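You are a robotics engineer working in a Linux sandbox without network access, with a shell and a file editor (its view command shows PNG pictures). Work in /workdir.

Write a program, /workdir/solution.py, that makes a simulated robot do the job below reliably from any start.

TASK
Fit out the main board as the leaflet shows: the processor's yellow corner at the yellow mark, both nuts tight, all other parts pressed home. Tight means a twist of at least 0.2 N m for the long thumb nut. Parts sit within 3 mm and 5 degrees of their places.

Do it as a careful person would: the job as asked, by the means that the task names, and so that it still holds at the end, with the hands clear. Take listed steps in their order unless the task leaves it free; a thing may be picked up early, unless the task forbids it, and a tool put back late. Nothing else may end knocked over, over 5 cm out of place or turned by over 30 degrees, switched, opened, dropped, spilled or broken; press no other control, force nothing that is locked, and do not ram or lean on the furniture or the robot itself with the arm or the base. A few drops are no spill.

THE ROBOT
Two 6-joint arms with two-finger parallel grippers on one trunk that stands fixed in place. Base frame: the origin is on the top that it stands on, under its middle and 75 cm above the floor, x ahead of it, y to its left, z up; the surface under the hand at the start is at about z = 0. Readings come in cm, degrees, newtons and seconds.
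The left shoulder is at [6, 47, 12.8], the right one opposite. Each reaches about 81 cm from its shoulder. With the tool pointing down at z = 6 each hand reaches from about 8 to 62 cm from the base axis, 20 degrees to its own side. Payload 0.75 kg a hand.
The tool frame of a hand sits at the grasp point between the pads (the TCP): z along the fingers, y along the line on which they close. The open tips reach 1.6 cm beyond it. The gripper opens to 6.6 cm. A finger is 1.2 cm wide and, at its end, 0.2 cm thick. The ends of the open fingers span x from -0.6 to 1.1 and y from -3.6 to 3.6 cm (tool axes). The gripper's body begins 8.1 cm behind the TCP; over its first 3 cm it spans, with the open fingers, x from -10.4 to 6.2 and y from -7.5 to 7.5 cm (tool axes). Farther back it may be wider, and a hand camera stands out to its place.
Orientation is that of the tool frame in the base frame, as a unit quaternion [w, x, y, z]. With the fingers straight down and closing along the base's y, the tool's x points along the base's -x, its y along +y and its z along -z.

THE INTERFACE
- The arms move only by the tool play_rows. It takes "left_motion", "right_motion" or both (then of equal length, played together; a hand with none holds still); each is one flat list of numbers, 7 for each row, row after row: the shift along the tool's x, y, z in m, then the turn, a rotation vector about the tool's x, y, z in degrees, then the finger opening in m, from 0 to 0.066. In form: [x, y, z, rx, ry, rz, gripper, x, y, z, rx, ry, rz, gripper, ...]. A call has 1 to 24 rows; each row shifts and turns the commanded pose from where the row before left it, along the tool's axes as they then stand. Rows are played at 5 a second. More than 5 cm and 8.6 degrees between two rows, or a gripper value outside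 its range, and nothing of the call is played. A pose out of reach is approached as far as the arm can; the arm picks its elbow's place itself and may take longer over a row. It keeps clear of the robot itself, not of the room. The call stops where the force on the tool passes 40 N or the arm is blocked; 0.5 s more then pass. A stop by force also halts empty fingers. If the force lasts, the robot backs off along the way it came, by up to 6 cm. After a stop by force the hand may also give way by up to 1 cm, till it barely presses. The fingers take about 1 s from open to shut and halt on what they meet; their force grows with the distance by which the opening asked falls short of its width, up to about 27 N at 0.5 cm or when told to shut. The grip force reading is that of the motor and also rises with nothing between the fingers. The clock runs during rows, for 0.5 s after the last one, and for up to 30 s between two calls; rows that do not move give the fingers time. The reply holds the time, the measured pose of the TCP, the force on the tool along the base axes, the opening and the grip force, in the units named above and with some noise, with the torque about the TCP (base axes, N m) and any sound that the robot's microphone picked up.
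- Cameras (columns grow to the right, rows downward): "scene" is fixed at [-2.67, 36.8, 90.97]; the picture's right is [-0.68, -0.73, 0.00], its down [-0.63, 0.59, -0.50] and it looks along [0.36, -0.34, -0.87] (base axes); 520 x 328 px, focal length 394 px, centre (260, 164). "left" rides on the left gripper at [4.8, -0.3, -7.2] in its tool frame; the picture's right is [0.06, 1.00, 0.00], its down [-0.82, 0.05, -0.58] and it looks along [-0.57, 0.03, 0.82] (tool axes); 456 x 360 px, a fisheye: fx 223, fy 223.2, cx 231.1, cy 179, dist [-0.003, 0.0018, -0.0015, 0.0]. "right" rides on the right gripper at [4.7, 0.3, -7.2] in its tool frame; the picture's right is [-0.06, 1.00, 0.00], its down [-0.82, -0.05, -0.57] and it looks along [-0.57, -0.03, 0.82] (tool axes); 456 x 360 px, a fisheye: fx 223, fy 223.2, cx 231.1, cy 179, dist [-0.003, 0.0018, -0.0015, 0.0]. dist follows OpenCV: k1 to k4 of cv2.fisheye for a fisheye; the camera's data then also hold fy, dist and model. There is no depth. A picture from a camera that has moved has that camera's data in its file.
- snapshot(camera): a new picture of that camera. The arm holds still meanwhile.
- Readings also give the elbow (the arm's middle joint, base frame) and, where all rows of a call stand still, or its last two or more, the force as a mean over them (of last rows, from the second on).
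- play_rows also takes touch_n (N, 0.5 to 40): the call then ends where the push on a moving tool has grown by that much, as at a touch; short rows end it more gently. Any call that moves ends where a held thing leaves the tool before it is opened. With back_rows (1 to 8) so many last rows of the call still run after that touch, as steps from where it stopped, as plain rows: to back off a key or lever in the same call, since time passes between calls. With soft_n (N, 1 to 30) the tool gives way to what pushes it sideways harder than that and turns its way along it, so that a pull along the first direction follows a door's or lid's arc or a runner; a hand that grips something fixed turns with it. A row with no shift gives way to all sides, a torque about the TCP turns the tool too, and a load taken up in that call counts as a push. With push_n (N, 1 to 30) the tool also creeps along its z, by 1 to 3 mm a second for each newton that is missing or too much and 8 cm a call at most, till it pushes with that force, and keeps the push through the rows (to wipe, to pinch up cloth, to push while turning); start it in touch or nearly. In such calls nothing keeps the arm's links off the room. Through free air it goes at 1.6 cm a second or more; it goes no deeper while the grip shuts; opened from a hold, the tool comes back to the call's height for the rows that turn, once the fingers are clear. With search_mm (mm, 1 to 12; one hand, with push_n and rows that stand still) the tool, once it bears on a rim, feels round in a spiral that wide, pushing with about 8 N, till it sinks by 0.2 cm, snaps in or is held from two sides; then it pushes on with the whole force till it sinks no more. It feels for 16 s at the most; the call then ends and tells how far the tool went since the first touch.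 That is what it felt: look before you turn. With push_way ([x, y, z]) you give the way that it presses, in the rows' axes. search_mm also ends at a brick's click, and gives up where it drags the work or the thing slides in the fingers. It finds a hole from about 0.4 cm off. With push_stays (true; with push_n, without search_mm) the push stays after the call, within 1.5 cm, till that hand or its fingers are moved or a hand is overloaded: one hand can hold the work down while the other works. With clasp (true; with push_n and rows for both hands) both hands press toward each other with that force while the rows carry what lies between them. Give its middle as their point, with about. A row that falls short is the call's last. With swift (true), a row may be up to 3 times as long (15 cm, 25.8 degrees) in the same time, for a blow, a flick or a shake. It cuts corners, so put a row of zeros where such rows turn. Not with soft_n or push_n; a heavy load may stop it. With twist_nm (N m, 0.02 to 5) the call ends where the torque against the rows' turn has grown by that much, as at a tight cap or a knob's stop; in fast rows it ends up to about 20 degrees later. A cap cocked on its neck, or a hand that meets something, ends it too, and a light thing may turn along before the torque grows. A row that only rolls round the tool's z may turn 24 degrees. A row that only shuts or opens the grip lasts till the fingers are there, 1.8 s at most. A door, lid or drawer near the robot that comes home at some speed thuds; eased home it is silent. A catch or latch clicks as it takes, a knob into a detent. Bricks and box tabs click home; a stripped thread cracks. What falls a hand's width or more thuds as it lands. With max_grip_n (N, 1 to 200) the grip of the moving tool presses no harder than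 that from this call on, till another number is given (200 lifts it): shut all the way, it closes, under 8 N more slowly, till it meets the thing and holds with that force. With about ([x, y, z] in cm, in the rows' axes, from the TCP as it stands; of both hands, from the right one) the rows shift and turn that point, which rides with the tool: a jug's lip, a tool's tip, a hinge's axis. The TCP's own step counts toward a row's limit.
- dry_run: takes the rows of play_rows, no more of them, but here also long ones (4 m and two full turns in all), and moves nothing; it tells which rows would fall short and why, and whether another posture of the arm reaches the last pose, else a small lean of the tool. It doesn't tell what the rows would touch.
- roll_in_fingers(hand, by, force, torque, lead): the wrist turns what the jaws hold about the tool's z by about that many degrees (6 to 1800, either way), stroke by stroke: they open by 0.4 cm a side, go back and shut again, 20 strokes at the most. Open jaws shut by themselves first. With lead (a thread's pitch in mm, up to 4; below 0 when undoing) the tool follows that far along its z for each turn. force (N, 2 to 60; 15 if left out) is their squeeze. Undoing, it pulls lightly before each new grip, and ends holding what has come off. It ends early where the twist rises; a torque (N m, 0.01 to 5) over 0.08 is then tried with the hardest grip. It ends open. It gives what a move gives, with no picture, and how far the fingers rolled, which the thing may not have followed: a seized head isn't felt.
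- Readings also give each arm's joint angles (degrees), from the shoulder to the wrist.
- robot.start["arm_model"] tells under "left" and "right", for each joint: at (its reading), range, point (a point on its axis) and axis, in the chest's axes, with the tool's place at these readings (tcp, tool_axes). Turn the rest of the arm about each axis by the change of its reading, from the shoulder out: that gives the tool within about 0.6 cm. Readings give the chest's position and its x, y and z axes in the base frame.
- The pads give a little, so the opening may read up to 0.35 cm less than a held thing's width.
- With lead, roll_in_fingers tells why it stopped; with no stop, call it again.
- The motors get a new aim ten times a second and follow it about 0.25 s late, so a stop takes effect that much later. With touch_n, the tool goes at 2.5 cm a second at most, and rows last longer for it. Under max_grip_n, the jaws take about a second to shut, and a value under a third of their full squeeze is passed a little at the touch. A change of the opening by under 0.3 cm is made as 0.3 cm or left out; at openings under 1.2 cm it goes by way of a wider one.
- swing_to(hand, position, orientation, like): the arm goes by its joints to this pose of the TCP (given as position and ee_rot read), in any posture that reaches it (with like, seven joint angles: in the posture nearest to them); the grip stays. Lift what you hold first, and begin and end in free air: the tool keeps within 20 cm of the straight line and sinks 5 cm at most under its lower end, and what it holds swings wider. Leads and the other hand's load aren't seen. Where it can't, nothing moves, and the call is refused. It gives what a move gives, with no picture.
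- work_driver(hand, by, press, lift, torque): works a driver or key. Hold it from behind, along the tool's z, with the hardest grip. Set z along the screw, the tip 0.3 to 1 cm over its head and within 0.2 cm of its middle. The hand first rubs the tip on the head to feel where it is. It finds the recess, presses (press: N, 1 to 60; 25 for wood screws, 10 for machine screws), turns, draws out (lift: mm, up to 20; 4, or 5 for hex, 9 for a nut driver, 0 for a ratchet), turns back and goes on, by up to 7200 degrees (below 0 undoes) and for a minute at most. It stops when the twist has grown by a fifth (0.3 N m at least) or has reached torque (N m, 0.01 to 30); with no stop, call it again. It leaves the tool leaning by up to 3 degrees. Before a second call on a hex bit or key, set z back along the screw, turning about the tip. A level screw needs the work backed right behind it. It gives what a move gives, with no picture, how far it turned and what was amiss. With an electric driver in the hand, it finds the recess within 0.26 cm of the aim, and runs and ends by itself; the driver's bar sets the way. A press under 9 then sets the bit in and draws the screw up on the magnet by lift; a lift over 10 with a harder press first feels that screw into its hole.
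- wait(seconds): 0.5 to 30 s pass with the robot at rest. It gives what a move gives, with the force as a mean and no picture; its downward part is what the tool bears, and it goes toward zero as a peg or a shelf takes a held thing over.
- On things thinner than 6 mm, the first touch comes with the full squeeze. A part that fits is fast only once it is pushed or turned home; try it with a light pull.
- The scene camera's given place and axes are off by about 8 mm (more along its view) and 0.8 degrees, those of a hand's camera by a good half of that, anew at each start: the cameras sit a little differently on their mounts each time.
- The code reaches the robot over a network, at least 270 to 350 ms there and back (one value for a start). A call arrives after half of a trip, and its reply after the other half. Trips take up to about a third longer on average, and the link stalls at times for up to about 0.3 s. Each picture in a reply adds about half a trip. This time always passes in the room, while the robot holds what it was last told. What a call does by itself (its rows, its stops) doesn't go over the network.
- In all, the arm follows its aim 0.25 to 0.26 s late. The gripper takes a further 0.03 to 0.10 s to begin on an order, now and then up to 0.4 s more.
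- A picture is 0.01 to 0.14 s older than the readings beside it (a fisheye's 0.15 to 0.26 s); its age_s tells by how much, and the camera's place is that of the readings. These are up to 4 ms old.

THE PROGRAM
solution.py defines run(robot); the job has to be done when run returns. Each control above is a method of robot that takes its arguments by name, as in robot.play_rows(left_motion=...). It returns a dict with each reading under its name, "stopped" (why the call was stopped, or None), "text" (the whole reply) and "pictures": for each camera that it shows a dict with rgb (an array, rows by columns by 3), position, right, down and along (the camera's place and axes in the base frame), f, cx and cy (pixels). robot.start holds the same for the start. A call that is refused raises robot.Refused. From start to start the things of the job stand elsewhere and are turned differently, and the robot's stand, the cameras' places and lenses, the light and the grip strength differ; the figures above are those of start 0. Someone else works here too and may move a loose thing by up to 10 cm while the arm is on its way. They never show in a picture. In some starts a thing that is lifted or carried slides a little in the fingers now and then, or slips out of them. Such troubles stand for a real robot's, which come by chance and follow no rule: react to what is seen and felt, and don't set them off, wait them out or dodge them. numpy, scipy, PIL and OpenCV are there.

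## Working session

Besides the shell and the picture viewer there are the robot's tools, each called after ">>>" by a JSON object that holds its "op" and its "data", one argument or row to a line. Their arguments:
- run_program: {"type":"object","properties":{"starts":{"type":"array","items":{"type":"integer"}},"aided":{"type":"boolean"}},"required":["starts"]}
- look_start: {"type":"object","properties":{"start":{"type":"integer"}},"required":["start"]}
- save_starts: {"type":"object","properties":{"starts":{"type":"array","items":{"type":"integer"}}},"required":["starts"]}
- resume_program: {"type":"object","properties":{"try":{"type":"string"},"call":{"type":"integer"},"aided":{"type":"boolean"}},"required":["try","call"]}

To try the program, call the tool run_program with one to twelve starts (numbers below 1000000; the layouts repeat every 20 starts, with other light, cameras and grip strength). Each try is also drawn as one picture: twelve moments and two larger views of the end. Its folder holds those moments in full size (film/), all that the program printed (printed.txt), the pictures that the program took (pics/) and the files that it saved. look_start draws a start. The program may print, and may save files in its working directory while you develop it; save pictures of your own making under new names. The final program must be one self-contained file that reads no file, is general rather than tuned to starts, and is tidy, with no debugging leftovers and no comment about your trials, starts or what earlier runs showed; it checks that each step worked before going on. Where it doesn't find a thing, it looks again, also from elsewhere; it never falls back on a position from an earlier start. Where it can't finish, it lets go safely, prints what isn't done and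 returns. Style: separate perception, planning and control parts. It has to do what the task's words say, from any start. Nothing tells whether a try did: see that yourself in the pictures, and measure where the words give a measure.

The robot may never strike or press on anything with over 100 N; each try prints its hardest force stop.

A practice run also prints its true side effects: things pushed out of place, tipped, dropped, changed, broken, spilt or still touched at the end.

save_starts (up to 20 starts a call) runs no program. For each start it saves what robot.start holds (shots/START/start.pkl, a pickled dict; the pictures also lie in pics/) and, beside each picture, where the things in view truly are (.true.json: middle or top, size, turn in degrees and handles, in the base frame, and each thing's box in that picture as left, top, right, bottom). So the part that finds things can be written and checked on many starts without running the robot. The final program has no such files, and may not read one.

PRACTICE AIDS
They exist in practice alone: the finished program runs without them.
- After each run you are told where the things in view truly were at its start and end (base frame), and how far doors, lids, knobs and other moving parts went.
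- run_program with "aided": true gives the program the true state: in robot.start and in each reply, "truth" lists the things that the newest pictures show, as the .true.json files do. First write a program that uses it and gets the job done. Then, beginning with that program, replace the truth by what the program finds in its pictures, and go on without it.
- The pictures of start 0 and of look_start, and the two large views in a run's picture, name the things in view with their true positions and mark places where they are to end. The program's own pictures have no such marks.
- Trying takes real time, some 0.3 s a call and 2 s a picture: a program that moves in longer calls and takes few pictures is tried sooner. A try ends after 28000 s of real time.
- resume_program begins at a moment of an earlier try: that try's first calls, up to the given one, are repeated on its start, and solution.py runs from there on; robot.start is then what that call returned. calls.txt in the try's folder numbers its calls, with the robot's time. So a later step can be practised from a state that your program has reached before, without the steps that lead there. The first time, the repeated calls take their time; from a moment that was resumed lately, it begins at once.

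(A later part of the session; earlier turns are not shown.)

```bash
cd /workdir/src; cat d_camera.py e_calibration.py
```

```text
# ======================================================================================
# Perception: pictures, and fitting models to their edges
# ======================================================================================

OPPONENT = np.array([[0.33, 0.34, 0.33], [1.0, -1.0, 0.0], [0.5, 0.5, -1.0]])


class Lens:
    """A fisheye lens."""

    def __init__(self, picture):
        self.f = np.array([picture["f"], picture["fy"]])
        self.c = np.array([picture["cx"], picture["cy"]])
        self.k = np.r_[np.array(picture["dist"])[::-1], 1.0]
        self.height, self.width = picture["rgb"].shape[:2]
        pixels = np.dstack(np.meshgrid(np.arange(self.width), np.arange(self.height)))
        self.grid = self.rays(pixels)
        self.usable = np.linalg.norm(pixels - self.c, axis=-1) < 0.49 * self.width

    def project(self, points):
        r = np.hypot(points[..., 0], points[..., 1]) + 1e-12
        theta = np.arctan2(r, points[..., 2])
        return points[..., :2] * (theta * np.polyval(self.k, theta ** 2) / r)[..., None] * self.f + self.c

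    def rays(self, pixels):
        xy = (np.asarray(pixels, float) - self.c) / self.f
        d = np.linalg.norm(xy, axis=-1) + 1e-12
        theta = d
        for _ in range(3):
            theta = d / np.polyval(self.k, theta ** 2)
        return np.concatenate([xy * (np.sin(theta) / d)[..., None], np.cos(theta)[..., None]], -1)


@dataclass
class View:
    """A picture with its lens, the camera's pose and the pixels that show the room rather than the hand."""
    rgb: np.ndarray
    lens: Lens
    pose: np.ndarray
    free: np.ndarray
    located: bool = False
    gain: np.ndarray = field(default_factory=lambda: np.ones(3, np.float32))

    def project(self, points):
        return self.lens.project((np.asarray(points) - self.pose[:3, 3]) @ self.pose[:3, :3])

    def rays(self, pixels):
        return self.lens.rays(pixels) @ self.pose[:3, :3].T

    def shows(self, pixels):
        u, v = np.moveaxis(np.round(pixels).astype(int), -1, 0)
        inside = (u >= 0) & (u < self.lens.width) & (v >= 0) & (v < self.lens.height)
        return inside & self.free[v * inside, u * inside]

    def sample(self, pixels, image=None):
        pixels = pixels.astype(np.float32)
        image = self.rgb if image is None else image
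        return self.gain * cv2.remap(image, pixels[..., 0], pixels[..., 1], cv2.INTER_LINEAR, borderMode=cv2.BORDER_REPLICATE)


def shaded(hits):
    """The colour to expect where rays hit: faces that look up are the brightest."""
    return hits.colour * (0.5 + 0.5 * hits.normal[:, 2:3])


@dataclass
class Edges:
    """Visible edge points of a solid in one view: their indices, and the change of colour to expect across them."""
    index: np.ndarray
    contrast: np.ndarray


def edge_frames(view, solid, M, index):
    """World points, their pixels and the edges' unit normals in the picture."""
    points = apply(M, solid.points[index])
    pixels = view.project(points)
    along = unit(view.project(points + 0.01 * solid.tangents[index] @ M[:3, :3].T) - pixels)
    return points, pixels, along[:, ::-1] * [-1, 1]


def visible_edges(view, solid, M, others):
    eye = view.pose[:3, 3]
    sight = unit(apply(inv(M), eye) - solid.points)
    facing = (np.einsum("nfk,nk->nf", solid.flanks, sight) > 0).sum(1)
    across = np.abs((solid.tangents * sight).sum(1)) < 0.95
    index = np.flatnonzero(np.where(solid.smooth, facing == 1, facing > 0) & across)
    index = index[view.shows(view.project(apply(M, solid.points[index])))]
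    points, pixels, normals = edge_frames(view, solid, M, index)
    hits = cast([(solid, M)] + others, eye, view.rays(np.vstack([pixels - 0.7 * normals, pixels + 0.7 * normals])))
    n, distance = len(index), np.linalg.norm(points - eye, axis=1)
    depth, own = hits.depth.reshape(2, n), hits.body.reshape(2, n) == 0
    slack = np.where(solid.smooth[index], 0.05, 0.025) * distance
    seen = (own & (np.abs(depth - distance) < slack)).any(0) & (depth > distance - slack).all(0)
    colours = shaded(hits) @ OPPONENT.T
    contrast = colours[n:] - colours[:n]
    seen &= np.linalg.norm(contrast, axis=1) > 10
    return Edges(index[seen], contrast[seen])


def measure_edges(view, solid, M, edges, reach):
    """Looks up to reach pixels across each edge point for the expected change of colour.

    Returns the points, how their offsets change with their world positions, the offsets found and their weights."""
    points, pixels, normals = edge_frames(view, solid, M, edges.index)
    if not len(points):
        return points, points, np.zeros(0), np.zeros(0)
    steps = np.arange(-reach - 1.5, reach + 1.51, 0.5)
    lines = pixels[:, None] + steps[:, None] * normals[:, None]
    along = normals[:, None, ::-1] * [-1, 1]
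    strip = sum(view.sample(lines + s * along) for s in (-1, 0, 1)) / 3
    level = np.einsum("nsc,nc->ns", strip, unit(edges.contrast) @ OPPONENT)
    rise = level[:, 3:] + level[:, 2:-1] - level[:, 1:-2] - level[:, :-3]
    rise = (rise[:, 1:] + rise[:, :-1]) / 4
    free = view.shows(lines)
    before, middle, after = rise[:, :-2], rise[:, 1:-1], rise[:, 2:]
    expected = np.linalg.norm(edges.contrast, axis=1)
    strength = np.minimum(middle / (0.4 * expected[:, None] + 4), 1 + middle / 1e3)
    peaks = np.where((middle >= before) & (middle > after) & free[:, :-6] & free[:, 6:], strength, 0)
    best = (peaks * np.exp(-0.7 * (steps[3:-3] / reach) ** 2)).argmax(1)
    rows = np.arange(len(best))
    a, b, c = before[rows, best], middle[rows, best], after[rows, best]
    offsets = steps[3:-3][best] + 0.25 * np.clip((a - c) / np.minimum(a - 2 * b + c, -1e-6), -1, 1)
    weights = np.where(peaks[rows, best] > 0.2, peaks[rows, best], 0) * np.minimum(b / 25, 1)
    gradient = np.stack([((view.project(points + 0.01 * e) - pixels) * normals).sum(1) / 0.01 for e in (X, Y, Z)], 1)
    return points, gradient, offsets, weights


def robust_step(J, offsets, weights, scale, information, error):
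    """Gauss-Newton step that mostly ignores offsets beyond scale, drawn toward error by the given information.

    Returns the step and the information that the offsets hold."""
    step = np.zeros(J.shape[1])
    for s in (3 * scale, 2 * scale, scale, scale):
        w = weights / (1 + ((offsets - J @ step) / s) ** 2) ** 2 / max(scale, 0.7) ** 2
        H = J.T @ (J * w[:, None])
        step = np.linalg.solve(H + information, J.T @ (w * offsets) + information @ error)
    return step, H


def spread(cm, degrees):
    """Information matrix of a pose that is known to so many cm and degrees."""
    return np.diag(1 / np.r_[np.broadcast_to(cm, 3), np.radians(np.broadcast_to(degrees, 3))] ** 2)


@dataclass
class Fit:
    """A fitted pose, its information matrix and the share of the model's edge points that the pictures bear out."""
    pose: np.ndarray
    information: np.ndarray
    support: float
    count: int


def fit_pose(views, solid, M, others, information, reaches=(6, 4, 3, 2, 2), prior=None):
    """Refines the pose M of a solid, which stands among the other bodies, from its edges in the views."""
    prior = M if prior is None else prior
    drawn, H, support, count = None, np.zeros((6, 6)), 0.0, 0
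    for reach in reaches:
        if drawn is None or angle(inv(drawn) @ M) > 3 or np.linalg.norm(drawn[:3, 3] - M[:3, 3]) > 0.3:
            drawn, edges = M, [visible_edges(view, solid, M, others) for view in views]
        found = [measure_edges(view, solid, M, e, reach) for view, e in zip(views, edges)]
        points, gradient, offsets, weights = (np.concatenate(column) for column in zip(*found))
        J = np.hstack([gradient, np.cross(points - M[:3, 3], gradient)])
        step, H = robust_step(J, offsets, weights, 0.35 * reach, information, difference(prior, M))
        M, count = nudge(M, step), len(offsets)
        support = (np.minimum(2 * weights, 1) * (np.abs(offsets - J @ step) < 1)).sum() / max(count, 10)
    return Fit(M, H, support, count)
# ======================================================================================
# Perception: where the hands and their cameras truly are
# ======================================================================================

SIDES = ("left", "right")


class Calibration:
    """Maps motor readings to true poses in the kit's frame, and learns that map from pictures.

    Its numbers are the base's place, then for each arm the joints' offsets, their give under load and
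    the error of the camera's mount."""

    ARM = np.r_[np.radians([1.0, 0.8, 0.8, 2, 2, 2]), np.radians([0.001, 0.06, 0.12, 0.5, 0.5, 0.01]),
                [0.4] * 3, np.radians([0.5] * 3)]
    SIGMA = np.r_[3, 3, 0.1, np.radians([0.05, 0.05, 3]), ARM, ARM]
    UNMODELLED = np.linalg.inv(spread(0.04, 0.12))

    def __init__(self, chains, mounts):
        self.chains, self.mounts = chains, mounts
        self.stand = np.eye(4)
        self.x = np.zeros(len(self.SIGMA))
        self.covariance = np.diag(self.SIGMA ** 2)
        self.records = []

    def _terms(self, side, x):
        x = self.x if x is None else x
        own = x[6:].reshape(2, -1)[SIDES.index(side)]
        return nudge(self.stand, x[:6]), own[:6], own[6:12], own[12:]

    def base(self):
        return self._terms(SIDES[0], None)[0]

    def tool(self, side, q, x=None):
        base, offsets, give, _ = self._terms(side, x)
        chain = self.chains[side]
        return base @ chain.forward(q + offsets + give * chain.load(q))

    def mount(self, side, x=None):
        return nudge(self.mounts[side], self._terms(side, x)[3])

    def camera(self, side, q, x=None):
        return self.tool(side, q, x) @ self.mount(side, x)

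    def posture(self, side, M):
        """The readings at which the tool truly is at M."""
        base, offsets, give, _ = self._terms(side, None)
        chain = self.chains[side]
        q = chain.inverse(inv(base) @ M) - offsets
        return q - give * chain.load(q)

    def _slopes(self, predict):
        """Poses predicted from the present numbers, and how they change with each number."""
        now = predict(self.x)
        slopes = np.zeros(now.shape[:-2] + (6, len(self.x)))
        for k, step in enumerate(np.diag(self.SIGMA) * 1e-3):
            moved = predict(self.x + step)
            W = moved[..., :3, :3] @ np.swapaxes(now[..., :3, :3], -1, -2)
            slopes[..., :3, k] = (moved[..., :3, 3] - now[..., :3, 3]) / step[k]
            slopes[..., 3:, k] = W[..., [2, 0, 1], [1, 2, 0]] / step[k]
        return now, slopes

    def doubt(self, side, q):
        """Covariance of the camera's predicted pose."""
        J = self._slopes(lambda x: self.camera(side, q, x))[1]
        return J @ self.covariance @ J.T + self.UNMODELLED

    def learn(self, side, q, M, information):
        """Takes in a camera pose seen at readings q, or with q None a camera's pose on its tool."""
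        floor = self.UNMODELLED if q is not None else np.linalg.inv(spread(0.02, 0.1))
        self.records.append((side, q, M, np.linalg.solve(np.eye(6) + information @ floor, information)))
        groups = [[r for r in self.records if r[0] == s and (r[1] is None) == fixed] for s in SIDES for fixed in (0, 1)]
        groups = [g for g in groups if g]

        def predict(x):
            return np.concatenate([np.tile(self.mount(g[0][0], x), (len(g), 1, 1)) if g[0][1] is None
                                   else self.camera(g[0][0], np.array([r[1] for r in g]), x) for g in groups])

        for _ in range(2):
            H, b = np.diag(self.SIGMA ** -2), -self.x / self.SIGMA ** 2
            for (_, _, seen, W), predicted, J in zip(sum(groups, []), *self._slopes(predict)):
                error = difference(seen, predicted)
                if seen is not M:
                    W = W / (1 + error @ W @ error / 15)
                H, b = H + J.T @ W @ J, b + J.T @ W @ error
            self.covariance = np.linalg.inv(H)
            self.x = self.x + self.covariance @ b


def plan_view(view, centre, half, cell, height):
    """The picture as seen from above on a level plane, and where it is valid; rows run along x."""
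    ticks = np.arange(-half, half + cell / 2, cell)
    points = np.dstack(np.meshgrid(ticks + centre[0], ticks + centre[1], [height], indexing="ij"))
    pixels = view.project(points)
    return view.sample(pixels), view.shows(pixels), points


def find_kit(view):
    """Rough pose of the kit in the frame of the view's pose, by matching the board's look from above."""
    cell = 0.4
    image, valid, points = plan_view(view, view.pose[:2, 3], 44, cell, BOARD_TOP)
    red = np.log(image[..., 0] + 20)
    valid = valid.astype(np.float32)
    local = cv2.GaussianBlur(red * valid, (0, 0), 12) / (cv2.GaussianBlur(valid, (0, 0), 12) + 1e-3)
    red = np.clip(red - local, -0.5, 0.5) * valid
    ticks = np.arange(-45, 46) * cell
    eye = np.array([0, 0, 500.0])
    floor = np.dstack(np.meshgrid(ticks, ticks, [BOARD_TOP], indexing="ij")).reshape(-1, 3)
    look = np.log(cast([(KIT, np.eye(4))] + GROUND, eye, unit(floor - eye)).colour[:, 0] + 20).reshape(91, 91)
    near = ((np.abs(floor[:, 0]) < 12) & (np.abs(floor[:, 1]) < 15)).reshape(91, 91)
    look = ((look - cv2.GaussianBlur(look, (0, 0), 12)) * near).astype(np.float32)
    found = []
    for yaw in range(0, 360, 3):
        turned = cv2.warpAffine(look, cv2.getRotationMatrix2D((45, 45), yaw, 1), (91, 91))
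        _, score, _, (j, i) = cv2.minMaxLoc(cv2.matchTemplate(red, turned, cv2.TM_CCORR))
        found.append((score, yaw, points[i + 45, j + 45] * [1, 1, 0]))
    _, yaw, place = max(found, key=lambda f: f[0])
    return [pose(turn(Z, yaw + flip), place) for flip in (0, 180)]


def best_shifts(view, solid, M, edges, radius, count):
    """The shifts in the picture, up to radius pixels, at which the model's edges match best."""
    keep = np.linspace(0, len(edges.index) - 1, min(len(edges.index), 500)).astype(int)
    _, pixels, normals = edge_frames(view, solid, M, edges.index[keep])
    stride = max(1.0, radius / 12)
    smooth = cv2.GaussianBlur(view.rgb, (0, 0), 0.8 * stride)
    shifts = np.dstack(np.meshgrid(*[np.arange(-12, 13) * stride] * 2)).reshape(-1, 2)
    shifts = shifts[np.linalg.norm(shifts, axis=1) <= radius]
    places = pixels[:, None] + shifts
    change = view.sample(places + stride * normals[:, None], smooth) - view.sample(places - stride * normals[:, None], smooth)
    rise = np.einsum("nsc,nc->ns", change, unit(edges.contrast[keep]) @ OPPONENT)
    score = (np.tanh(rise / (0.5 * np.linalg.norm(edges.contrast[keep], axis=1))[:, None]) * view.shows(places)).sum(0)
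    best = []
    for _ in range(count):
        best.append(shifts[score.argmax()])
        score[np.linalg.norm(shifts - best[-1], axis=1) < 3 * stride] = -1e9
    return best


def locate_camera(view, solid, covariance, others):
    """Fits the camera's pose to the edges of a solid at the origin, starting from the view's pose and its covariance."""
    guess, eye = view.pose, np.eye(4)
    lever = np.eye(6)
    lever[:3, 3:] = np.cross(guess[:3, 3], np.eye(3)).T
    information = np.linalg.inv(lever @ covariance @ lever.T)
    blur = view.lens.f[0] * np.sqrt(np.trace(covariance[:3, :3]) / guess[2, 3] ** 2 + np.trace(covariance[3:, 3:]))
    starts, reaches = [eye], (4, 2.5, 2)
    if blur > 5:
        edges = visible_edges(view, solid, eye, others)
        if len(edges.index) < 50:
            return Fit(guess, np.zeros((6, 6)), 0.0, 0)
        middle = view.project(solid.points[edges.index].mean(0))
        starts = [shift(guess[:3, 3]) @ pose(between(view.rays(middle), view.rays(middle + s))) @ shift(-guess[:3, 3])
                  for s in best_shifts(view, solid, eye, edges, min(2.5 * blur, 45), 2)]
        reaches = (14, 10, 10, 7, 7, 5, 4, 3, 2, 2) if blur > 12 else (7, 5, 4, 3, 2, 2)
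    best = None
    for start in starts:
        fit = fit_pose([view], solid, start, others, information, reaches, prior=eye)
        if best is None or fit.support > best.support:
            best = fit
        if best.support > 0.6:
            break
    back = np.linalg.inv(lever)
    return Fit(inv(best.pose) @ guess, lever.T @ best.information @ lever, best.support, best.count)


def read_pose(reply, side):
    w, x, y, z = reply[side + "_ee_rot"]
    return pose(Rotation.from_quat([x, y, z, w]).as_matrix(), reply[side + "_position"])


def read_camera(picture):
    axes = np.c_[picture["right"], picture["down"], picture["along"]]
    return pose(Rotation.from_matrix(axes).as_matrix(), picture["position"])


class Eyes:
    """Turns the hands' pictures into views with true poses and even colours, and keeps the calibration up to date."""

    def __init__(self, start, chains):
        pictures = start["pictures"]
        self.lenses = {side: Lens(pictures[side]) for side in SIDES}
        mounts = {side: inv(read_pose(start, side)) @ read_camera(pictures[side]) for side in SIDES}
        self.calibration = Calibration(chains, mounts)
        self.gains = {side: np.ones(3) for side in SIDES}
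        self.trims = {side: np.eye(4) for side in SIDES}

    def readings(self, side, picture):
        return self.calibration.chains[side].inverse(read_camera(picture) @ inv(self.calibration.mounts[side]))

    def see_fingers(self, side, picture, opening):
        """Learns from the sight of the empty fingers how the camera sits on the hand."""
        lens = self.lenses[side]
        view = View(np.array(picture["rgb"], np.uint8), lens, self.calibration.mount(side), lens.usable)
        fit = locate_camera(view, Solid(finger_pieces(opening, FINGER[:2]), 0.1), np.linalg.inv(spread(0.3, 0.5)), [])
        if fit.support > 0.45:
            self.calibration.learn(side, None, fit.pose, fit.information)

    def raw_view(self, side, picture, opening):
        lens, mount = self.lenses[side], self.calibration.mount(side)
        coarse = lens.grid[::2, ::2]
        hits = cast([(Solid(finger_pieces(opening), 100), np.eye(4))], mount[:3, 3], coarse.reshape(-1, 3) @ mount[:3, :3].T)
        fingers = cv2.resize((hits.body == 0).reshape(coarse.shape[:2]).astype(np.uint8), (lens.width, lens.height))
        free = lens.usable & (cv2.dilate(fingers, np.ones((7, 7))) == 0)
        return View(np.array(picture["rgb"], np.uint8), lens, self.calibration.camera(side, self.readings(side, picture)), free)

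    def find_stand(self, side, picture, opening):
        """Looks for the kit with nothing known of its place; tells whether it was found."""
        calibration, found = self.calibration, []
        calibration.stand = np.eye(4)
        for kit in find_kit(self.raw_view(side, picture, opening)):
            calibration.stand = inv(kit)
            view = self.raw_view(side, picture, opening)
            found.append((locate_camera(view, KIT, calibration.doubt(side, self.readings(side, picture)), GROUND), inv(kit)))
        fit, calibration.stand = max(found, key=lambda f: f[0].support)
        return fit.support > 0.5 and fit.count > 300

    def develop(self, side, picture, opening, bodies, learn=True):
        """The view that a picture gives; bodies are the parts that may hide the kit."""
        calibration, q = self.calibration, self.readings(side, picture)
        view = self.raw_view(side, picture, opening)
        fit = locate_camera(view, KIT, calibration.doubt(side, q), bodies + GROUND)
        view.located = fit.support > 0.45 and fit.count > 150
        if view.located:
            if learn:
                calibration.learn(side, q, fit.pose, fit.information)
            model, W = calibration.camera(side, q), np.linalg.inv(calibration.doubt(side, q))
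            view.pose = nudge(model, np.linalg.solve(W + fit.information, fit.information @ difference(fit.pose, model)))
        self.trims[side] = view.pose @ inv(calibration.camera(side, q))
        self.balance(side, view, bodies)
        return view

    def balance(self, side, view, bodies):
        """Scales the picture's colours so that mat, table and board have their known ones."""
        rays, seen = view.lens.grid[::7, ::7][view.free[::7, ::7]], view.rgb[::7, ::7][view.free[::7, ::7]]
        rays = rays @ view.pose[:3, :3].T
        hits = cast([(KIT, np.eye(4))] + bodies + GROUND, view.pose[:3, 3], rays)
        places = view.pose[:3, 3] + rays * hits.depth[:, None]
        usable = (hits.normal[:, 2] > 0.9) & (np.abs(places[:, :2] - [-6, 0]) < [24, 37]).all(1) & (seen.max(1) < 253)
        for surfaces in ([MAT], [MAT, TABLE, LAMINATE]):
            chosen = usable & (hits.colour[:, None] == np.array(surfaces)).all(2).any(1)
            if chosen.sum() > 120:
                self.gains[side] = np.median(hits.colour[chosen] / (seen[chosen] + 0.5), axis=0)
                break
        view.gain = self.gains[side].astype(np.float32)

    def tool(self, side, q):
        return self.trims[side] @ self.calibration.tool(side, q)

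    def posture(self, side, M):
        return self.calibration.posture(side, inv(self.trims[side]) @ M)
```

```bash
cd /workdir/src; cat f_scene.py g_finding.py h_tracking.py
```

```text
# ======================================================================================
# Perception: what stands where
# ======================================================================================

CELL, CORNER, CELLS = 0.1, np.array([-36.0, -56.0]), (740, 1120)


def cell_of(points):
    index = ((points[..., :2] - CORNER) / CELL + 0.5).astype(np.int32)
    return np.clip(index[..., 0], 0, CELLS[0] - 1), np.clip(index[..., 1], 0, CELLS[1] - 1)


def raise_heights(heights, solid, M):
    """Draws the top of a solid into a map of heights."""
    for piece in solid.pieces:
        corners, normals = apply(M, piece.corners), piece.normals @ M[:3, :3].T
        (i0, j0), (i1, j1) = cell_of(corners.min(0)), cell_of(corners.max(0))
        x, y = CORNER[0] + CELL * np.arange(i0, i1 + 1)[:, None], CORNER[1] + CELL * np.arange(j0, j1 + 1)
        top, bottom = np.full((len(x), len(y)), corners[:, 2].max()), np.full((len(x), len(y)), -1e3)
        for normal, offset in zip(normals, piece.offsets + normals @ M[:3, 3] + 0.01):
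            z = (offset - normal[0] * x - normal[1] * y) / (normal[2] if abs(normal[2]) > 1e-5 else 1e-5)
            top, bottom = (top, np.maximum(bottom, z)) if normal[2] < -1e-5 else (np.minimum(top, z), bottom)
        window = heights[i0:i1 + 1, j0:j1 + 1]
        window[:] = np.where(top >= bottom, np.maximum(window, top), window)
    return heights


class Tints:
    """Pixels as brightness and two hues, ready to be compared with colours."""

    def __init__(self, rgb):
        self.level, self.a, self.b = np.moveaxis(rgb @ OPPONENT.T.astype(np.float32), -1, 0)
        clipped = np.maximum(rgb.max(-1) - 225, 0)
        self.weight = (2.5 + 0.01 * self.level + 0.075 * np.hypot(self.a, self.b) + 0.1 * clipped) ** -2

    def unlike(self, colour, darkest=0.4):
        """Squared error of each pixel against a colour, in any light from darkest on and with some sheen."""
        level, a, b = np.moveaxis(np.asarray(colour, np.float32) @ OPPONENT.T.astype(np.float32), -1, 0)
        light = (level * self.level / 400 + (a * self.a + b * self.b) * self.weight) / (level ** 2 / 400 + (a * a + b * b) * self.weight)
        light = np.clip(light, darkest, 1.2)
        sheen = self.level - light * level
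        return (sheen / np.where(sheen > 0, 22, 10)) ** 2 + ((self.a - light * a) ** 2 + (self.b - light * b) ** 2) * self.weight


@dataclass(eq=False)
class Part:
    """A part: its pose, if known, the place to look for it, the views taken since it last moved, and the step that it has done."""
    kind: Kind
    pose: np.ndarray = None
    place: np.ndarray = None
    views: list = field(default_factory=list)
    sure: bool = False
    step: str = None

    def middle(self):
        return apply(self.pose, self.kind.middle())

    def doubt(self):
        """Notes that the part may have moved."""
        self.place, self.views, self.sure = self.middle(), [], False

    def lose(self):
        self.doubt()
        self.place[2], self.pose = min(self.place[2], BOARD_TOP), None


class Scene:
    """The parts, and the heights of everything else that a hand could meet."""

    def __init__(self):
        self.parts = [Part(kind) for _, kind, _ in STEPS]
        self.floor = raise_heights(np.zeros(CELLS, np.float32), KIT, np.eye(4))
        self.open_ground = cv2.dilate((self.floor[::5, ::5] > 0).astype(np.uint8), np.ones((21, 21))) > 0
        self.blanket = 7.0
        self.clutter = self.clutter_heights()

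    def bodies(self, without=None):
        return [(part.kind.solid, part.pose) for part in self.parts if part.pose is not None and part is not without]

    def clutter_heights(self):
        """Wherever a wide patch of ground is not known to be open, something steep is taken to stand."""
        closed = cv2.morphologyEx((~self.open_ground).astype(np.uint8), cv2.MORPH_OPEN, np.ones((19, 19)))
        inward = cv2.distanceTransform(closed, cv2.DIST_L2, 5) * 5 * CELL
        return cv2.resize(np.minimum(1.8 * inward, 26), CELLS[::-1])

    def map_ground(self, views, base):
        """Marks as open the ground where the views show bare table; the robot's base stands at the given pose."""
        x, y = (CORNER[k] + CELL * np.arange(2, CELLS[k], 5) for k in (0, 1))
        ground = np.dstack(np.meshgrid(x, y, [0.0], indexing="ij"))
        votes = np.zeros(ground.shape[:2])
        for view in views:
            pixels = view.project(ground)
            near = np.linalg.norm(ground - view.pose[:3, 3], axis=-1) < 2.6 * view.pose[2, 3]
            bare = view.shows(pixels) & near & (Tints(view.sample(pixels)).unlike(TABLE, 0.55) < 9)
            votes += cv2.morphologyEx(bare.astype(np.uint8), cv2.MORPH_OPEN, np.ones((3, 3)))
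        mat = cv2.dilate((self.floor[2::5, 2::5] > 0).astype(np.uint8), np.ones((5, 5))) > 0
        patches = cv2.connectedComponents(((votes > 0) | mat).astype(np.uint8), connectivity=4)[1]
        self.open_ground = patches == patches[mat][0]
        self.blanket, self.clutter = 0.0, raise_heights(self.clutter_heights(), STANDS, base)

    def heights(self, without=None):
        heights = self.floor.copy()
        for solid, M in self.bodies(without):
            raise_heights(heights, solid, M)
        return heights
# ======================================================================================
# Perception: finding the parts
# ======================================================================================

SQUARE_TURNS = Rotation.create_group("O").as_matrix()


def sphere_points(count):
    z = 1 - (2 * np.arange(count) + 1) / count
    a = np.arange(count) * np.pi * (3 - np.sqrt(5))
    return np.c_[np.sqrt(1 - z * z) * np.cos(a), np.sqrt(1 - z * z) * np.sin(a), z]


def facing(direction):
    """Two unit vectors across a direction."""
    right = unit(np.cross(direction, X if abs(direction[2]) > 0.9 else Z))
    return right, np.cross(direction, right)


def square(centre, axes, half, count):
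    ticks = np.linspace(-half, half, count)
    return centre + ticks[:, None, None] * axes[0] + ticks[None, :, None] * axes[1]


class Looks:
    """How a kind of part looks from all sides: points of its skin about its middle, their colours, and the area."""

    WAYS = sphere_points(160)

    def __init__(self, kind):
        solid, middle = kind.solid, kind.middle()
        self.palette = np.unique([piece.colour for piece in solid.pieces], axis=0)
        self.radius = np.linalg.norm(solid.corners - middle, axis=1).max()
        points, colours, areas = [], [], []
        for way in self.WAYS:
            eye = middle + 30 * way
            rays = unit(square(middle, facing(way), self.radius, 56).reshape(-1, 3) - eye)
            hits = cast([(solid, np.eye(4))], eye, rays)
            on = np.flatnonzero(hits.body == 0)
            areas.append(len(on) * (2 * self.radius / 55) ** 2)
            on = on[(np.arange(110) * 0.618034 % 1 * len(on)).astype(int)]
            points.append(eye + rays[on] * hits.depth[on, None] - middle)
            colours.append(np.abs(hits.colour[on, None] - self.palette).sum(2).argmin(1))
        self.points, self.colours, self.areas = np.array(points, np.float32), np.array(colours), np.array(areas)
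        self.outline = np.vstack([solid.corners, solid.points[::max(1, len(solid.points) // 60)]]) - middle


looks_of = functools.cache(Looks)


def all_rests(kind):
    return (np.array(kind.rests)[:, None] @ kind.symmetries()).reshape(-1, 4, 4)[:, :3, :3]


def evidence(view, points, colours, bodies, slack):
    """For a grid of points: how much each colour explains the picture better than what is known to lie behind, from -1 to 1.

    Also tells which points are in sight, counting those up to slack behind a known body."""
    eye, pixels = view.pose[:3, 3], view.project(points)
    tints, (n, m) = Tints(view.sample(pixels)), points.shape[:2]
    hits = cast(bodies, eye, unit(points - eye).reshape(-1, 3))
    behind = np.pad(hits.colour.reshape(n, m, 3).astype(np.float32), ((1, 1), (1, 1), (0, 0)), "edge")
    usual = [tints.unlike(behind[i:i + n, j:j + m]) for i, j in ((1, 1), (0, 0), (0, 2), (2, 0), (2, 2))]
    printed = np.where((behind[1:-1, 1:-1] == LAMINATE).all(-1), tints.unlike(WHITE, 0.45), 99)
    usual = np.minimum(np.min(usual + [printed], axis=0), 10)
    seen = view.shows(pixels) & (hits.depth.reshape(n, m) > np.linalg.norm(points - eye, axis=-1) - slack)
    errors = [np.minimum(tints.unlike(colour, 0.28), tints.unlike(np.minimum(1.15 * np.array(colour) + 55, 250), 0.85) + 1.5)
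              for colour in colours]
    return (usual - np.minimum(errors, 11)) / 10 * seen, seen


class Chart:
    """Where, seen from above, the telltale colours of some kinds stand out in a set of views."""

    STEP = 4

    def __init__(self, scene, views, kinds):
        x, y = (CORNER[k] + CELL * np.arange(CELLS[k]) for k in (0, 1))
        inner = np.s_[np.searchsorted(x, -31):np.searchsorted(x, 25):self.STEP, np.searchsorted(y, -45):np.searchsorted(y, 45):self.STEP]
        ground = cv2.morphologyEx(scene.floor, cv2.MORPH_OPEN, np.ones((31, 31)))
        self.points = np.dstack([*np.meshgrid(x[inner[0]], y[inner[1]], indexing="ij"), ground[inner] + 0.9])
        bodies, total, weight = [(KIT, np.eye(4))] + scene.bodies() + GROUND, 0, 0.3
        for view in views:
            maps, seen = evidence(view, self.points, [kind.tell for kind in kinds], bodies, 0.5)
            offset = view.pose[:3, 3] - self.points
            near = 400 * offset[..., 2] ** 2 / np.linalg.norm(offset, axis=-1) ** 4 * seen
            total, weight = total + np.maximum(maps, -0.3) * near, weight + near
        clear = cv2.dilate(scene.clutter[inner], np.ones((7, 7))) < 0.5
        self.layers = dict(zip(kinds, (total / weight * clear).astype(np.float32)))

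    def places(self, kind, bodies, count):
        """The likeliest places for a kind, leaving out what the bodies account for."""
        layer, radius = self.layers[kind].copy(), looks_of(kind).radius
        for solid, M in bodies:
            gap = solid.clearance(apply(inv(M), self.points.reshape(-1, 3))).reshape(layer.shape)
            layer[gap < 0.7] = 0
        size = np.sqrt(looks_of(kind).areas.mean()) / (self.STEP * CELL)
        score = cv2.GaussianBlur(layer, (0, 0), 0.35 * size) - 0.6 * np.maximum(cv2.GaussianBlur(layer, (0, 0), size), 0)
        while count and score.max() > 0:
            place, count = self.points[np.unravel_index(score.argmax(), score.shape)], count - 1
            score[np.linalg.norm(self.points - place, axis=-1) < 0.6 + 0.7 * radius] = -1
            yield place


def best_views(views, place, count):
    """The nearest views of a place, from different sides as far as may be."""
    left = [view for view in views if view.shows(view.project(place + np.vstack([np.eye(3), -np.eye(3)]))).sum() > 3]
    chosen = []

    def worth(view):
        offset = view.pose[:3, 3] - place
        apart = min([np.linalg.norm(unit(offset) - unit(other.pose[:3, 3] - place)) for other in chosen] + [0.6])
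        return (0.4 + apart) / np.linalg.norm(offset) ** 1.5

    while left and len(chosen) < count:
        chosen.append(left.pop(int(np.argmax([worth(view) for view in left]))))
    return chosen


class Patches:
    """The evidence for a kind's colours round one place in several views, for scoring many poses at once."""

    SIZE = 72

    def __init__(self, kind, place, views, bodies):
        self.looks, self.place, self.patches = looks_of(kind), place, []
        self.half = 1.4 * self.looks.radius + 1.0
        for view in views:
            eye = view.pose[:3, 3]
            axes = facing(unit(place - eye))
            maps, seen = evidence(view, square(place, axes, self.half, self.SIZE), self.looks.palette, bodies, self.looks.radius)
            self.patches.append((eye, np.c_[axes[0], axes[1], unit(place - eye)], maps.astype(np.float32), seen))
        self.weights = unit([1 / np.linalg.norm(place - eye) for eye, *_ in self.patches]) ** 2

    def score(self, R, middles):
        """The area that the pictures bear out, for arrays of rotations and middles; and the area in sight."""
        looks, found, shown = self.looks, 0, 0
        for weight, (eye, axes, maps, seen) in zip(self.weights, self.patches):
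            way = (np.einsum("ni,nij->nj", eye - middles, R) @ looks.WAYS.T).argmax(1)
            local = looks.points[way] @ (np.swapaxes(R, 1, 2) @ axes).astype(np.float32) + ((middles - eye) @ axes)[:, None]
            scale = np.linalg.norm(self.place - eye) * (self.SIZE - 1) / (2 * self.half) / local[..., 2]
            i, j = (np.clip(local[..., k] * scale + self.SIZE / 2, 0, self.SIZE - 1).astype(np.int32) for k in (0, 1))
            found = found + weight * looks.areas[way] * maps[looks.colours[way], i, j].mean(1)
            shown = shown + weight * looks.areas[way] * seen[i, j].mean(1)
        return found, shown


def distinct(kind, R, order, count, degrees):
    """The first few of the ordered rotations that differ from each other, however the part is turned about."""
    chosen, free = [], np.ones(len(R), bool)
    while free[order].any() and len(chosen) < count:
        chosen.append(order[free[order].argmax()])
        for S in kind.symmetries():
            free &= np.einsum("nij,ij->n", R, R[chosen[-1]] @ S[:3, :3]) < 1 + 2 * np.cos(np.radians(degrees))
    return chosen


def rough_poses(kind, patches, heights, rng):
    """A few different poses near the patches' place that explain the colours best."""
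    looks = patches.looks

    def judge(R, middles, settle):
        outline = looks.outline @ np.swapaxes(R, 1, 2) + middles[:, None]
        afloat = (outline[..., 2] - heights[cell_of(outline)]).min(1)
        middles[:, 2] -= afloat * settle
        afloat = afloat * (1 - settle)
        return patches.score(R, middles)[0] - looks.areas.mean() * np.maximum(0.15 * (afloat - 0.1), -0.5 * (afloat + 0.1)).clip(0)

    count = 2400
    upright = np.vstack([SQUARE_TURNS[rng.integers(0, 24, count // 4)], rng.choice(all_rests(kind), 3 * count // 4)])
    R = about(2, rng.uniform(0, 2 * np.pi, count)) @ upright
    R[::2] = Rotation.from_rotvec(rng.normal(0, 0.3, (count // 2, 3))).as_matrix() @ R[::2]
    middles = patches.place + rng.normal(0, 0.12 * looks.radius + 0.1, (count, 3))
    scores = judge(R, middles, np.ones(count))
    for keep, size in ((24, 1.0), (24, 0.8), (16, 0.6), (16, 0.45), (10, 0.35), (10, 0.25), (6, 0.18), (6, 0.12)):
        chosen, tries = distinct(kind, R, np.argsort(-scores), keep, 25), 700 // keep
        R, middles = np.repeat(R[chosen], tries, 0), np.repeat(middles[chosen], tries, 0)
        change = rng.normal(0, size, (len(R), 6)) * (rng.random((len(R), 6)) < 0.6) * (np.arange(len(R)) % tries > 0)[:, None]
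        R = Rotation.from_rotvec(0.2 * change[:, 3:]).as_matrix() @ R
        middles = middles + (0.1 * looks.radius + 0.1) * change[:, :3]
        scores = judge(R, middles, (np.arange(len(R)) % 2).astype(float))
    chosen = [k for k in distinct(kind, R, np.argsort(-scores), 6, 25) if scores[k] > 0.7 * scores.max() > 0]
    return [pose(R[k], middles[k] - R[k] @ kind.middle()) for k in chosen]


@dataclass
class Sighting:
    """A pose that a part may have, and how well colours and edges bear it out, each up to 1."""
    kind: Kind
    pose: np.ndarray
    colour: float
    edges: float
    resting: bool = False

    def merit(self):
        return self.edges + 0.7 * min(self.colour, 0.6) + 0.3 * self.colour + 0.05 * self.resting

    def trust(self):
        """Like merit, but for telling the part from other things of its colour."""
        return self.edges + min(self.colour, 0.25)

    def sure(self):
        return self.trust() > 0.72 and self.colour > 0.1


def settled(kind, M, heights):
    """The nearest pose in which the part rests on the level ground under it, and the information that resting gives."""
    up, ups = M[2, :3], all_rests(kind)[:, 2]
    free = [Z]
    if kind.rolls():
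        ups[:, :2] = np.linalg.norm(ups[:, :2], axis=1, keepdims=True) * unit(up[:2])
        free += [unit(M[:3, 2] * [1, 1, 0])] if abs(up[2]) < 0.9 else []
    R, middle = between(M[:3, :3] @ ups[(ups @ up).argmax()], Z) @ M[:3, :3], apply(M, kind.middle())
    outline = looks_of(kind).outline @ R.T + middle
    middle[2] += np.median(heights[cell_of(outline)]) - outline[:, 2].min()
    information = spread([0.3, 0.3, 0.03], 0.7)
    information[3:, 3:] *= np.eye(3) - 0.995 * np.transpose(free) @ free
    return pose(R, middle - R @ kind.middle()), information


def refine(kind, M, views, bodies, patches=None, reaches=(5, 4, 3, 2, 2), information=None):
    """Fits a part's pose to its edges and judges the result."""
    fit = fit_pose(views, kind.solid, M, bodies, spread(0.3, 8) if information is None else information, reaches)
    middle = apply(fit.pose, kind.middle())
    found, shown = (patches or Patches(kind, middle, views, bodies)).score(fit.pose[None, :3, :3], middle[None])
    return Sighting(kind, fit.pose, found[0] / (shown[0] + 0.1 * looks_of(kind).areas.mean()), fit.support, information is not None)


def best_of(kind, poses, views, bodies, heights, patches=None):
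    """The best sighting that some rough poses lead to, left free or made to rest."""
    found = [Sighting(kind, M, 0, 0) for M in poses]
    for keep, reaches in ((3, (5, 4, 3, 2, 2)), (1, (4, 3, 2, 2))):
        starts = [start for s in found for start in ((s.pose, None), settled(kind, s.pose, heights))]
        found = sorted((refine(kind, M, views, bodies, patches, reaches, W) for M, W in starts), key=Sighting.merit)[-keep:]
    return found[0] if found else None


def sight(kind, place, views, bodies, heights, rng):
    """The best sighting of a kind of part near a place, or None."""
    views = best_views(views, place, 5)
    if not views:
        return None
    patches = Patches(kind, place, views, bodies)
    packed = [shift(p) @ pose(turn(Z, a)) for p in kind.packed if np.linalg.norm(p + kind.middle() - place) < 0.1
              for a in range(0, 360 // min(kind.turns, 4), 90 if kind is PROCESSOR else 180)]
    return best_of(kind, packed or rough_poses(kind, patches, heights, rng), views, bodies, heights, patches)


def overlaps(sighting, bodies):
    inner = 0.8 * (sighting.kind.solid.points - sighting.kind.middle()) + sighting.kind.middle()
    return any((solid.clearance(apply(inv(M) @ sighting.pose, inner)) < 0).mean() > 0.15 for solid, M in bodies)


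def find_parts(scene, parts, views, rng):
    """Places those of the parts that the views show; big ones first, as they hide others."""
    missing = sorted(parts, key=lambda part: -looks_of(part.kind).areas.mean())
    chart = Chart(scene, views, list({part.kind: None for part in missing}))
    for part in missing:
        known, best = scene.bodies(), None
        heights = cv2.erode(scene.heights(), np.ones((3, 3)))
        for place in itertools.chain([p + part.kind.middle() for p in part.kind.packed], chart.places(part.kind, known, 5)):
            found = sight(part.kind, place, views, [(KIT, np.eye(4))] + known + GROUND, heights, rng)
            if found and not overlaps(found, known) and (best is None or found.trust() > best.trust()):
                best = found
            if best and best.sure():
                break
        if best and best.trust() > 0.55 and best.colour > 0.05:
            part.pose, part.views, part.sure = best.pose, best_views(views, apply(best.pose, part.kind.middle()), 4), best.sure()
            part.place = part.middle()
# ======================================================================================
# Perception: keeping track of a part, on the table and in the hand
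# ======================================================================================


def surroundings(scene, part):
    return [(KIT, np.eye(4))] + scene.bodies(part) + GROUND


def confirm(scene, part, view):
    """Refines a resting part's pose with one more view; tells whether the view shows it where it was."""
    kind, bodies, heights = part.kind, surroundings(scene, part), cv2.erode(scene.heights(part), np.ones((3, 3)))
    alone = refine(kind, part.pose, [view], bodies, reaches=(6, 4, 3, 2), information=spread(0.1, 2.5))
    if alone.trust() < 0.55 or alone.colour < 0.05:
        return False
    views = best_views(part.views, part.middle(), 3) + [view]
    found = best_of(kind, [alone.pose], views, bodies, heights)
    part.pose, part.views, part.sure = found.pose, views, found.sure()
    return True


class Hold:
    """A part in a hand, and how well its pose between the fingers is known."""

    PADS = TIP - 0.5 * Z
    FRESH = np.linalg.inv(spread([0.07, 0.03, 0.07], [1.0, 2.5, 1.0]))
    SLIPPED = np.linalg.inv(spread([0.35, 0.04, 0.35], [1.5, 12, 1.5]))

    def __init__(self, side, part, planned, tool):
        """The pads square the part up as they close; what else the tool is off by stays."""
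        off = difference(inv(part.pose @ planned.poses[0] @ shift(self.PADS)) @ tool @ shift(self.PADS), np.eye(4))
        kept = shift(self.PADS) @ nudge(np.eye(4), off * [1, 0, 1, 0, 1, 0]) @ shift(-self.PADS)
        self.side, self.part, self.misses = side, part, 0
        self.grasp = Grasps(planned.poses @ kept, planned.widths, planned.costs)
        self.covariance = self.FRESH + self.rolling(10)

    def rolling(self, degrees):
        axis = np.r_[0, 0, 0, self.grasp.poses[0, 2, :3]]
        return np.outer(axis, axis) * np.radians(degrees) ** 2 * self.part.kind.rolls()

    def carried(self, tool):
        return tool @ inv(self.grasp.poses[0])

    def tool_for(self, site):
        return site @ self.grasp.poses[0]

    def update(self, scene, view, tool):
        """Takes in a view from the holding hand; tells whether it shows the part."""
        kind, M, bodies = self.part.kind, self.carried(tool), surroundings(scene, self.part)
        R, lever = tool[:3, :3], M[:3, 3] - apply(tool, self.PADS)
        spin = np.block([[R, np.cross(lever, R.T).T * -1], [np.zeros((3, 3)), R]])

        def best_fit(starts, covariance, reaches):
            information = np.linalg.inv(spin @ covariance @ spin.T)
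            return max((fit_pose([view], kind.solid, nudge(M, spin @ start), bodies, information, reaches) for start in starts),
                       key=lambda fit: fit.support)

        prior = self.covariance + 0.3 * self.FRESH
        fit = best_fit([np.zeros(6)], prior, (5, 4, 3, 2, 2))
        if fit.support < 0.8:
            loose = self.SLIPPED + self.rolling(25)
            starts = [np.r_[x, 0, z, 0, a, 0] for x, z in ((0, 0), (0, 0.5), (0.4, 0.2), (-0.4, 0.2), (0, -0.4)) for a in (-0.25, 0, 0.25)]
            if kind.rolls() and kind is not NUT:
                starts += [np.r_[0, 0, 0, a * self.grasp.poses[0, 2, :3]] for a in np.radians([-30, -15, 15, 30, 45])]
            slipped = best_fit(starts, loose, (8, 6, 4, 3, 2, 2, 2))
            if slipped.support > fit.support + 0.12:
                fit, prior = slipped, loose
        self.fit = fit
        if fit.support < 0.3:
            return False
        sight = np.r_[unit(self.PADS - CAMERA_PLACE), 0, 0, 0]
        unmodelled = np.linalg.inv(spread(0.015, 0.8)) + np.outer(sight, sight) * 0.1 ** 2
        H = spin.T @ fit.information @ spin
        H, change = np.linalg.solve(np.eye(6) + H @ unmodelled, H), np.linalg.solve(spin, difference(fit.pose, M))
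        self.covariance = np.linalg.inv(np.linalg.inv(prior) + H)
        self.change = self.covariance @ H @ change
        self.part.pose = nudge(M, spin @ self.covariance @ H @ change)
        self.grasp.poses = (inv(self.part.pose) @ tool)[None]
        return True
```

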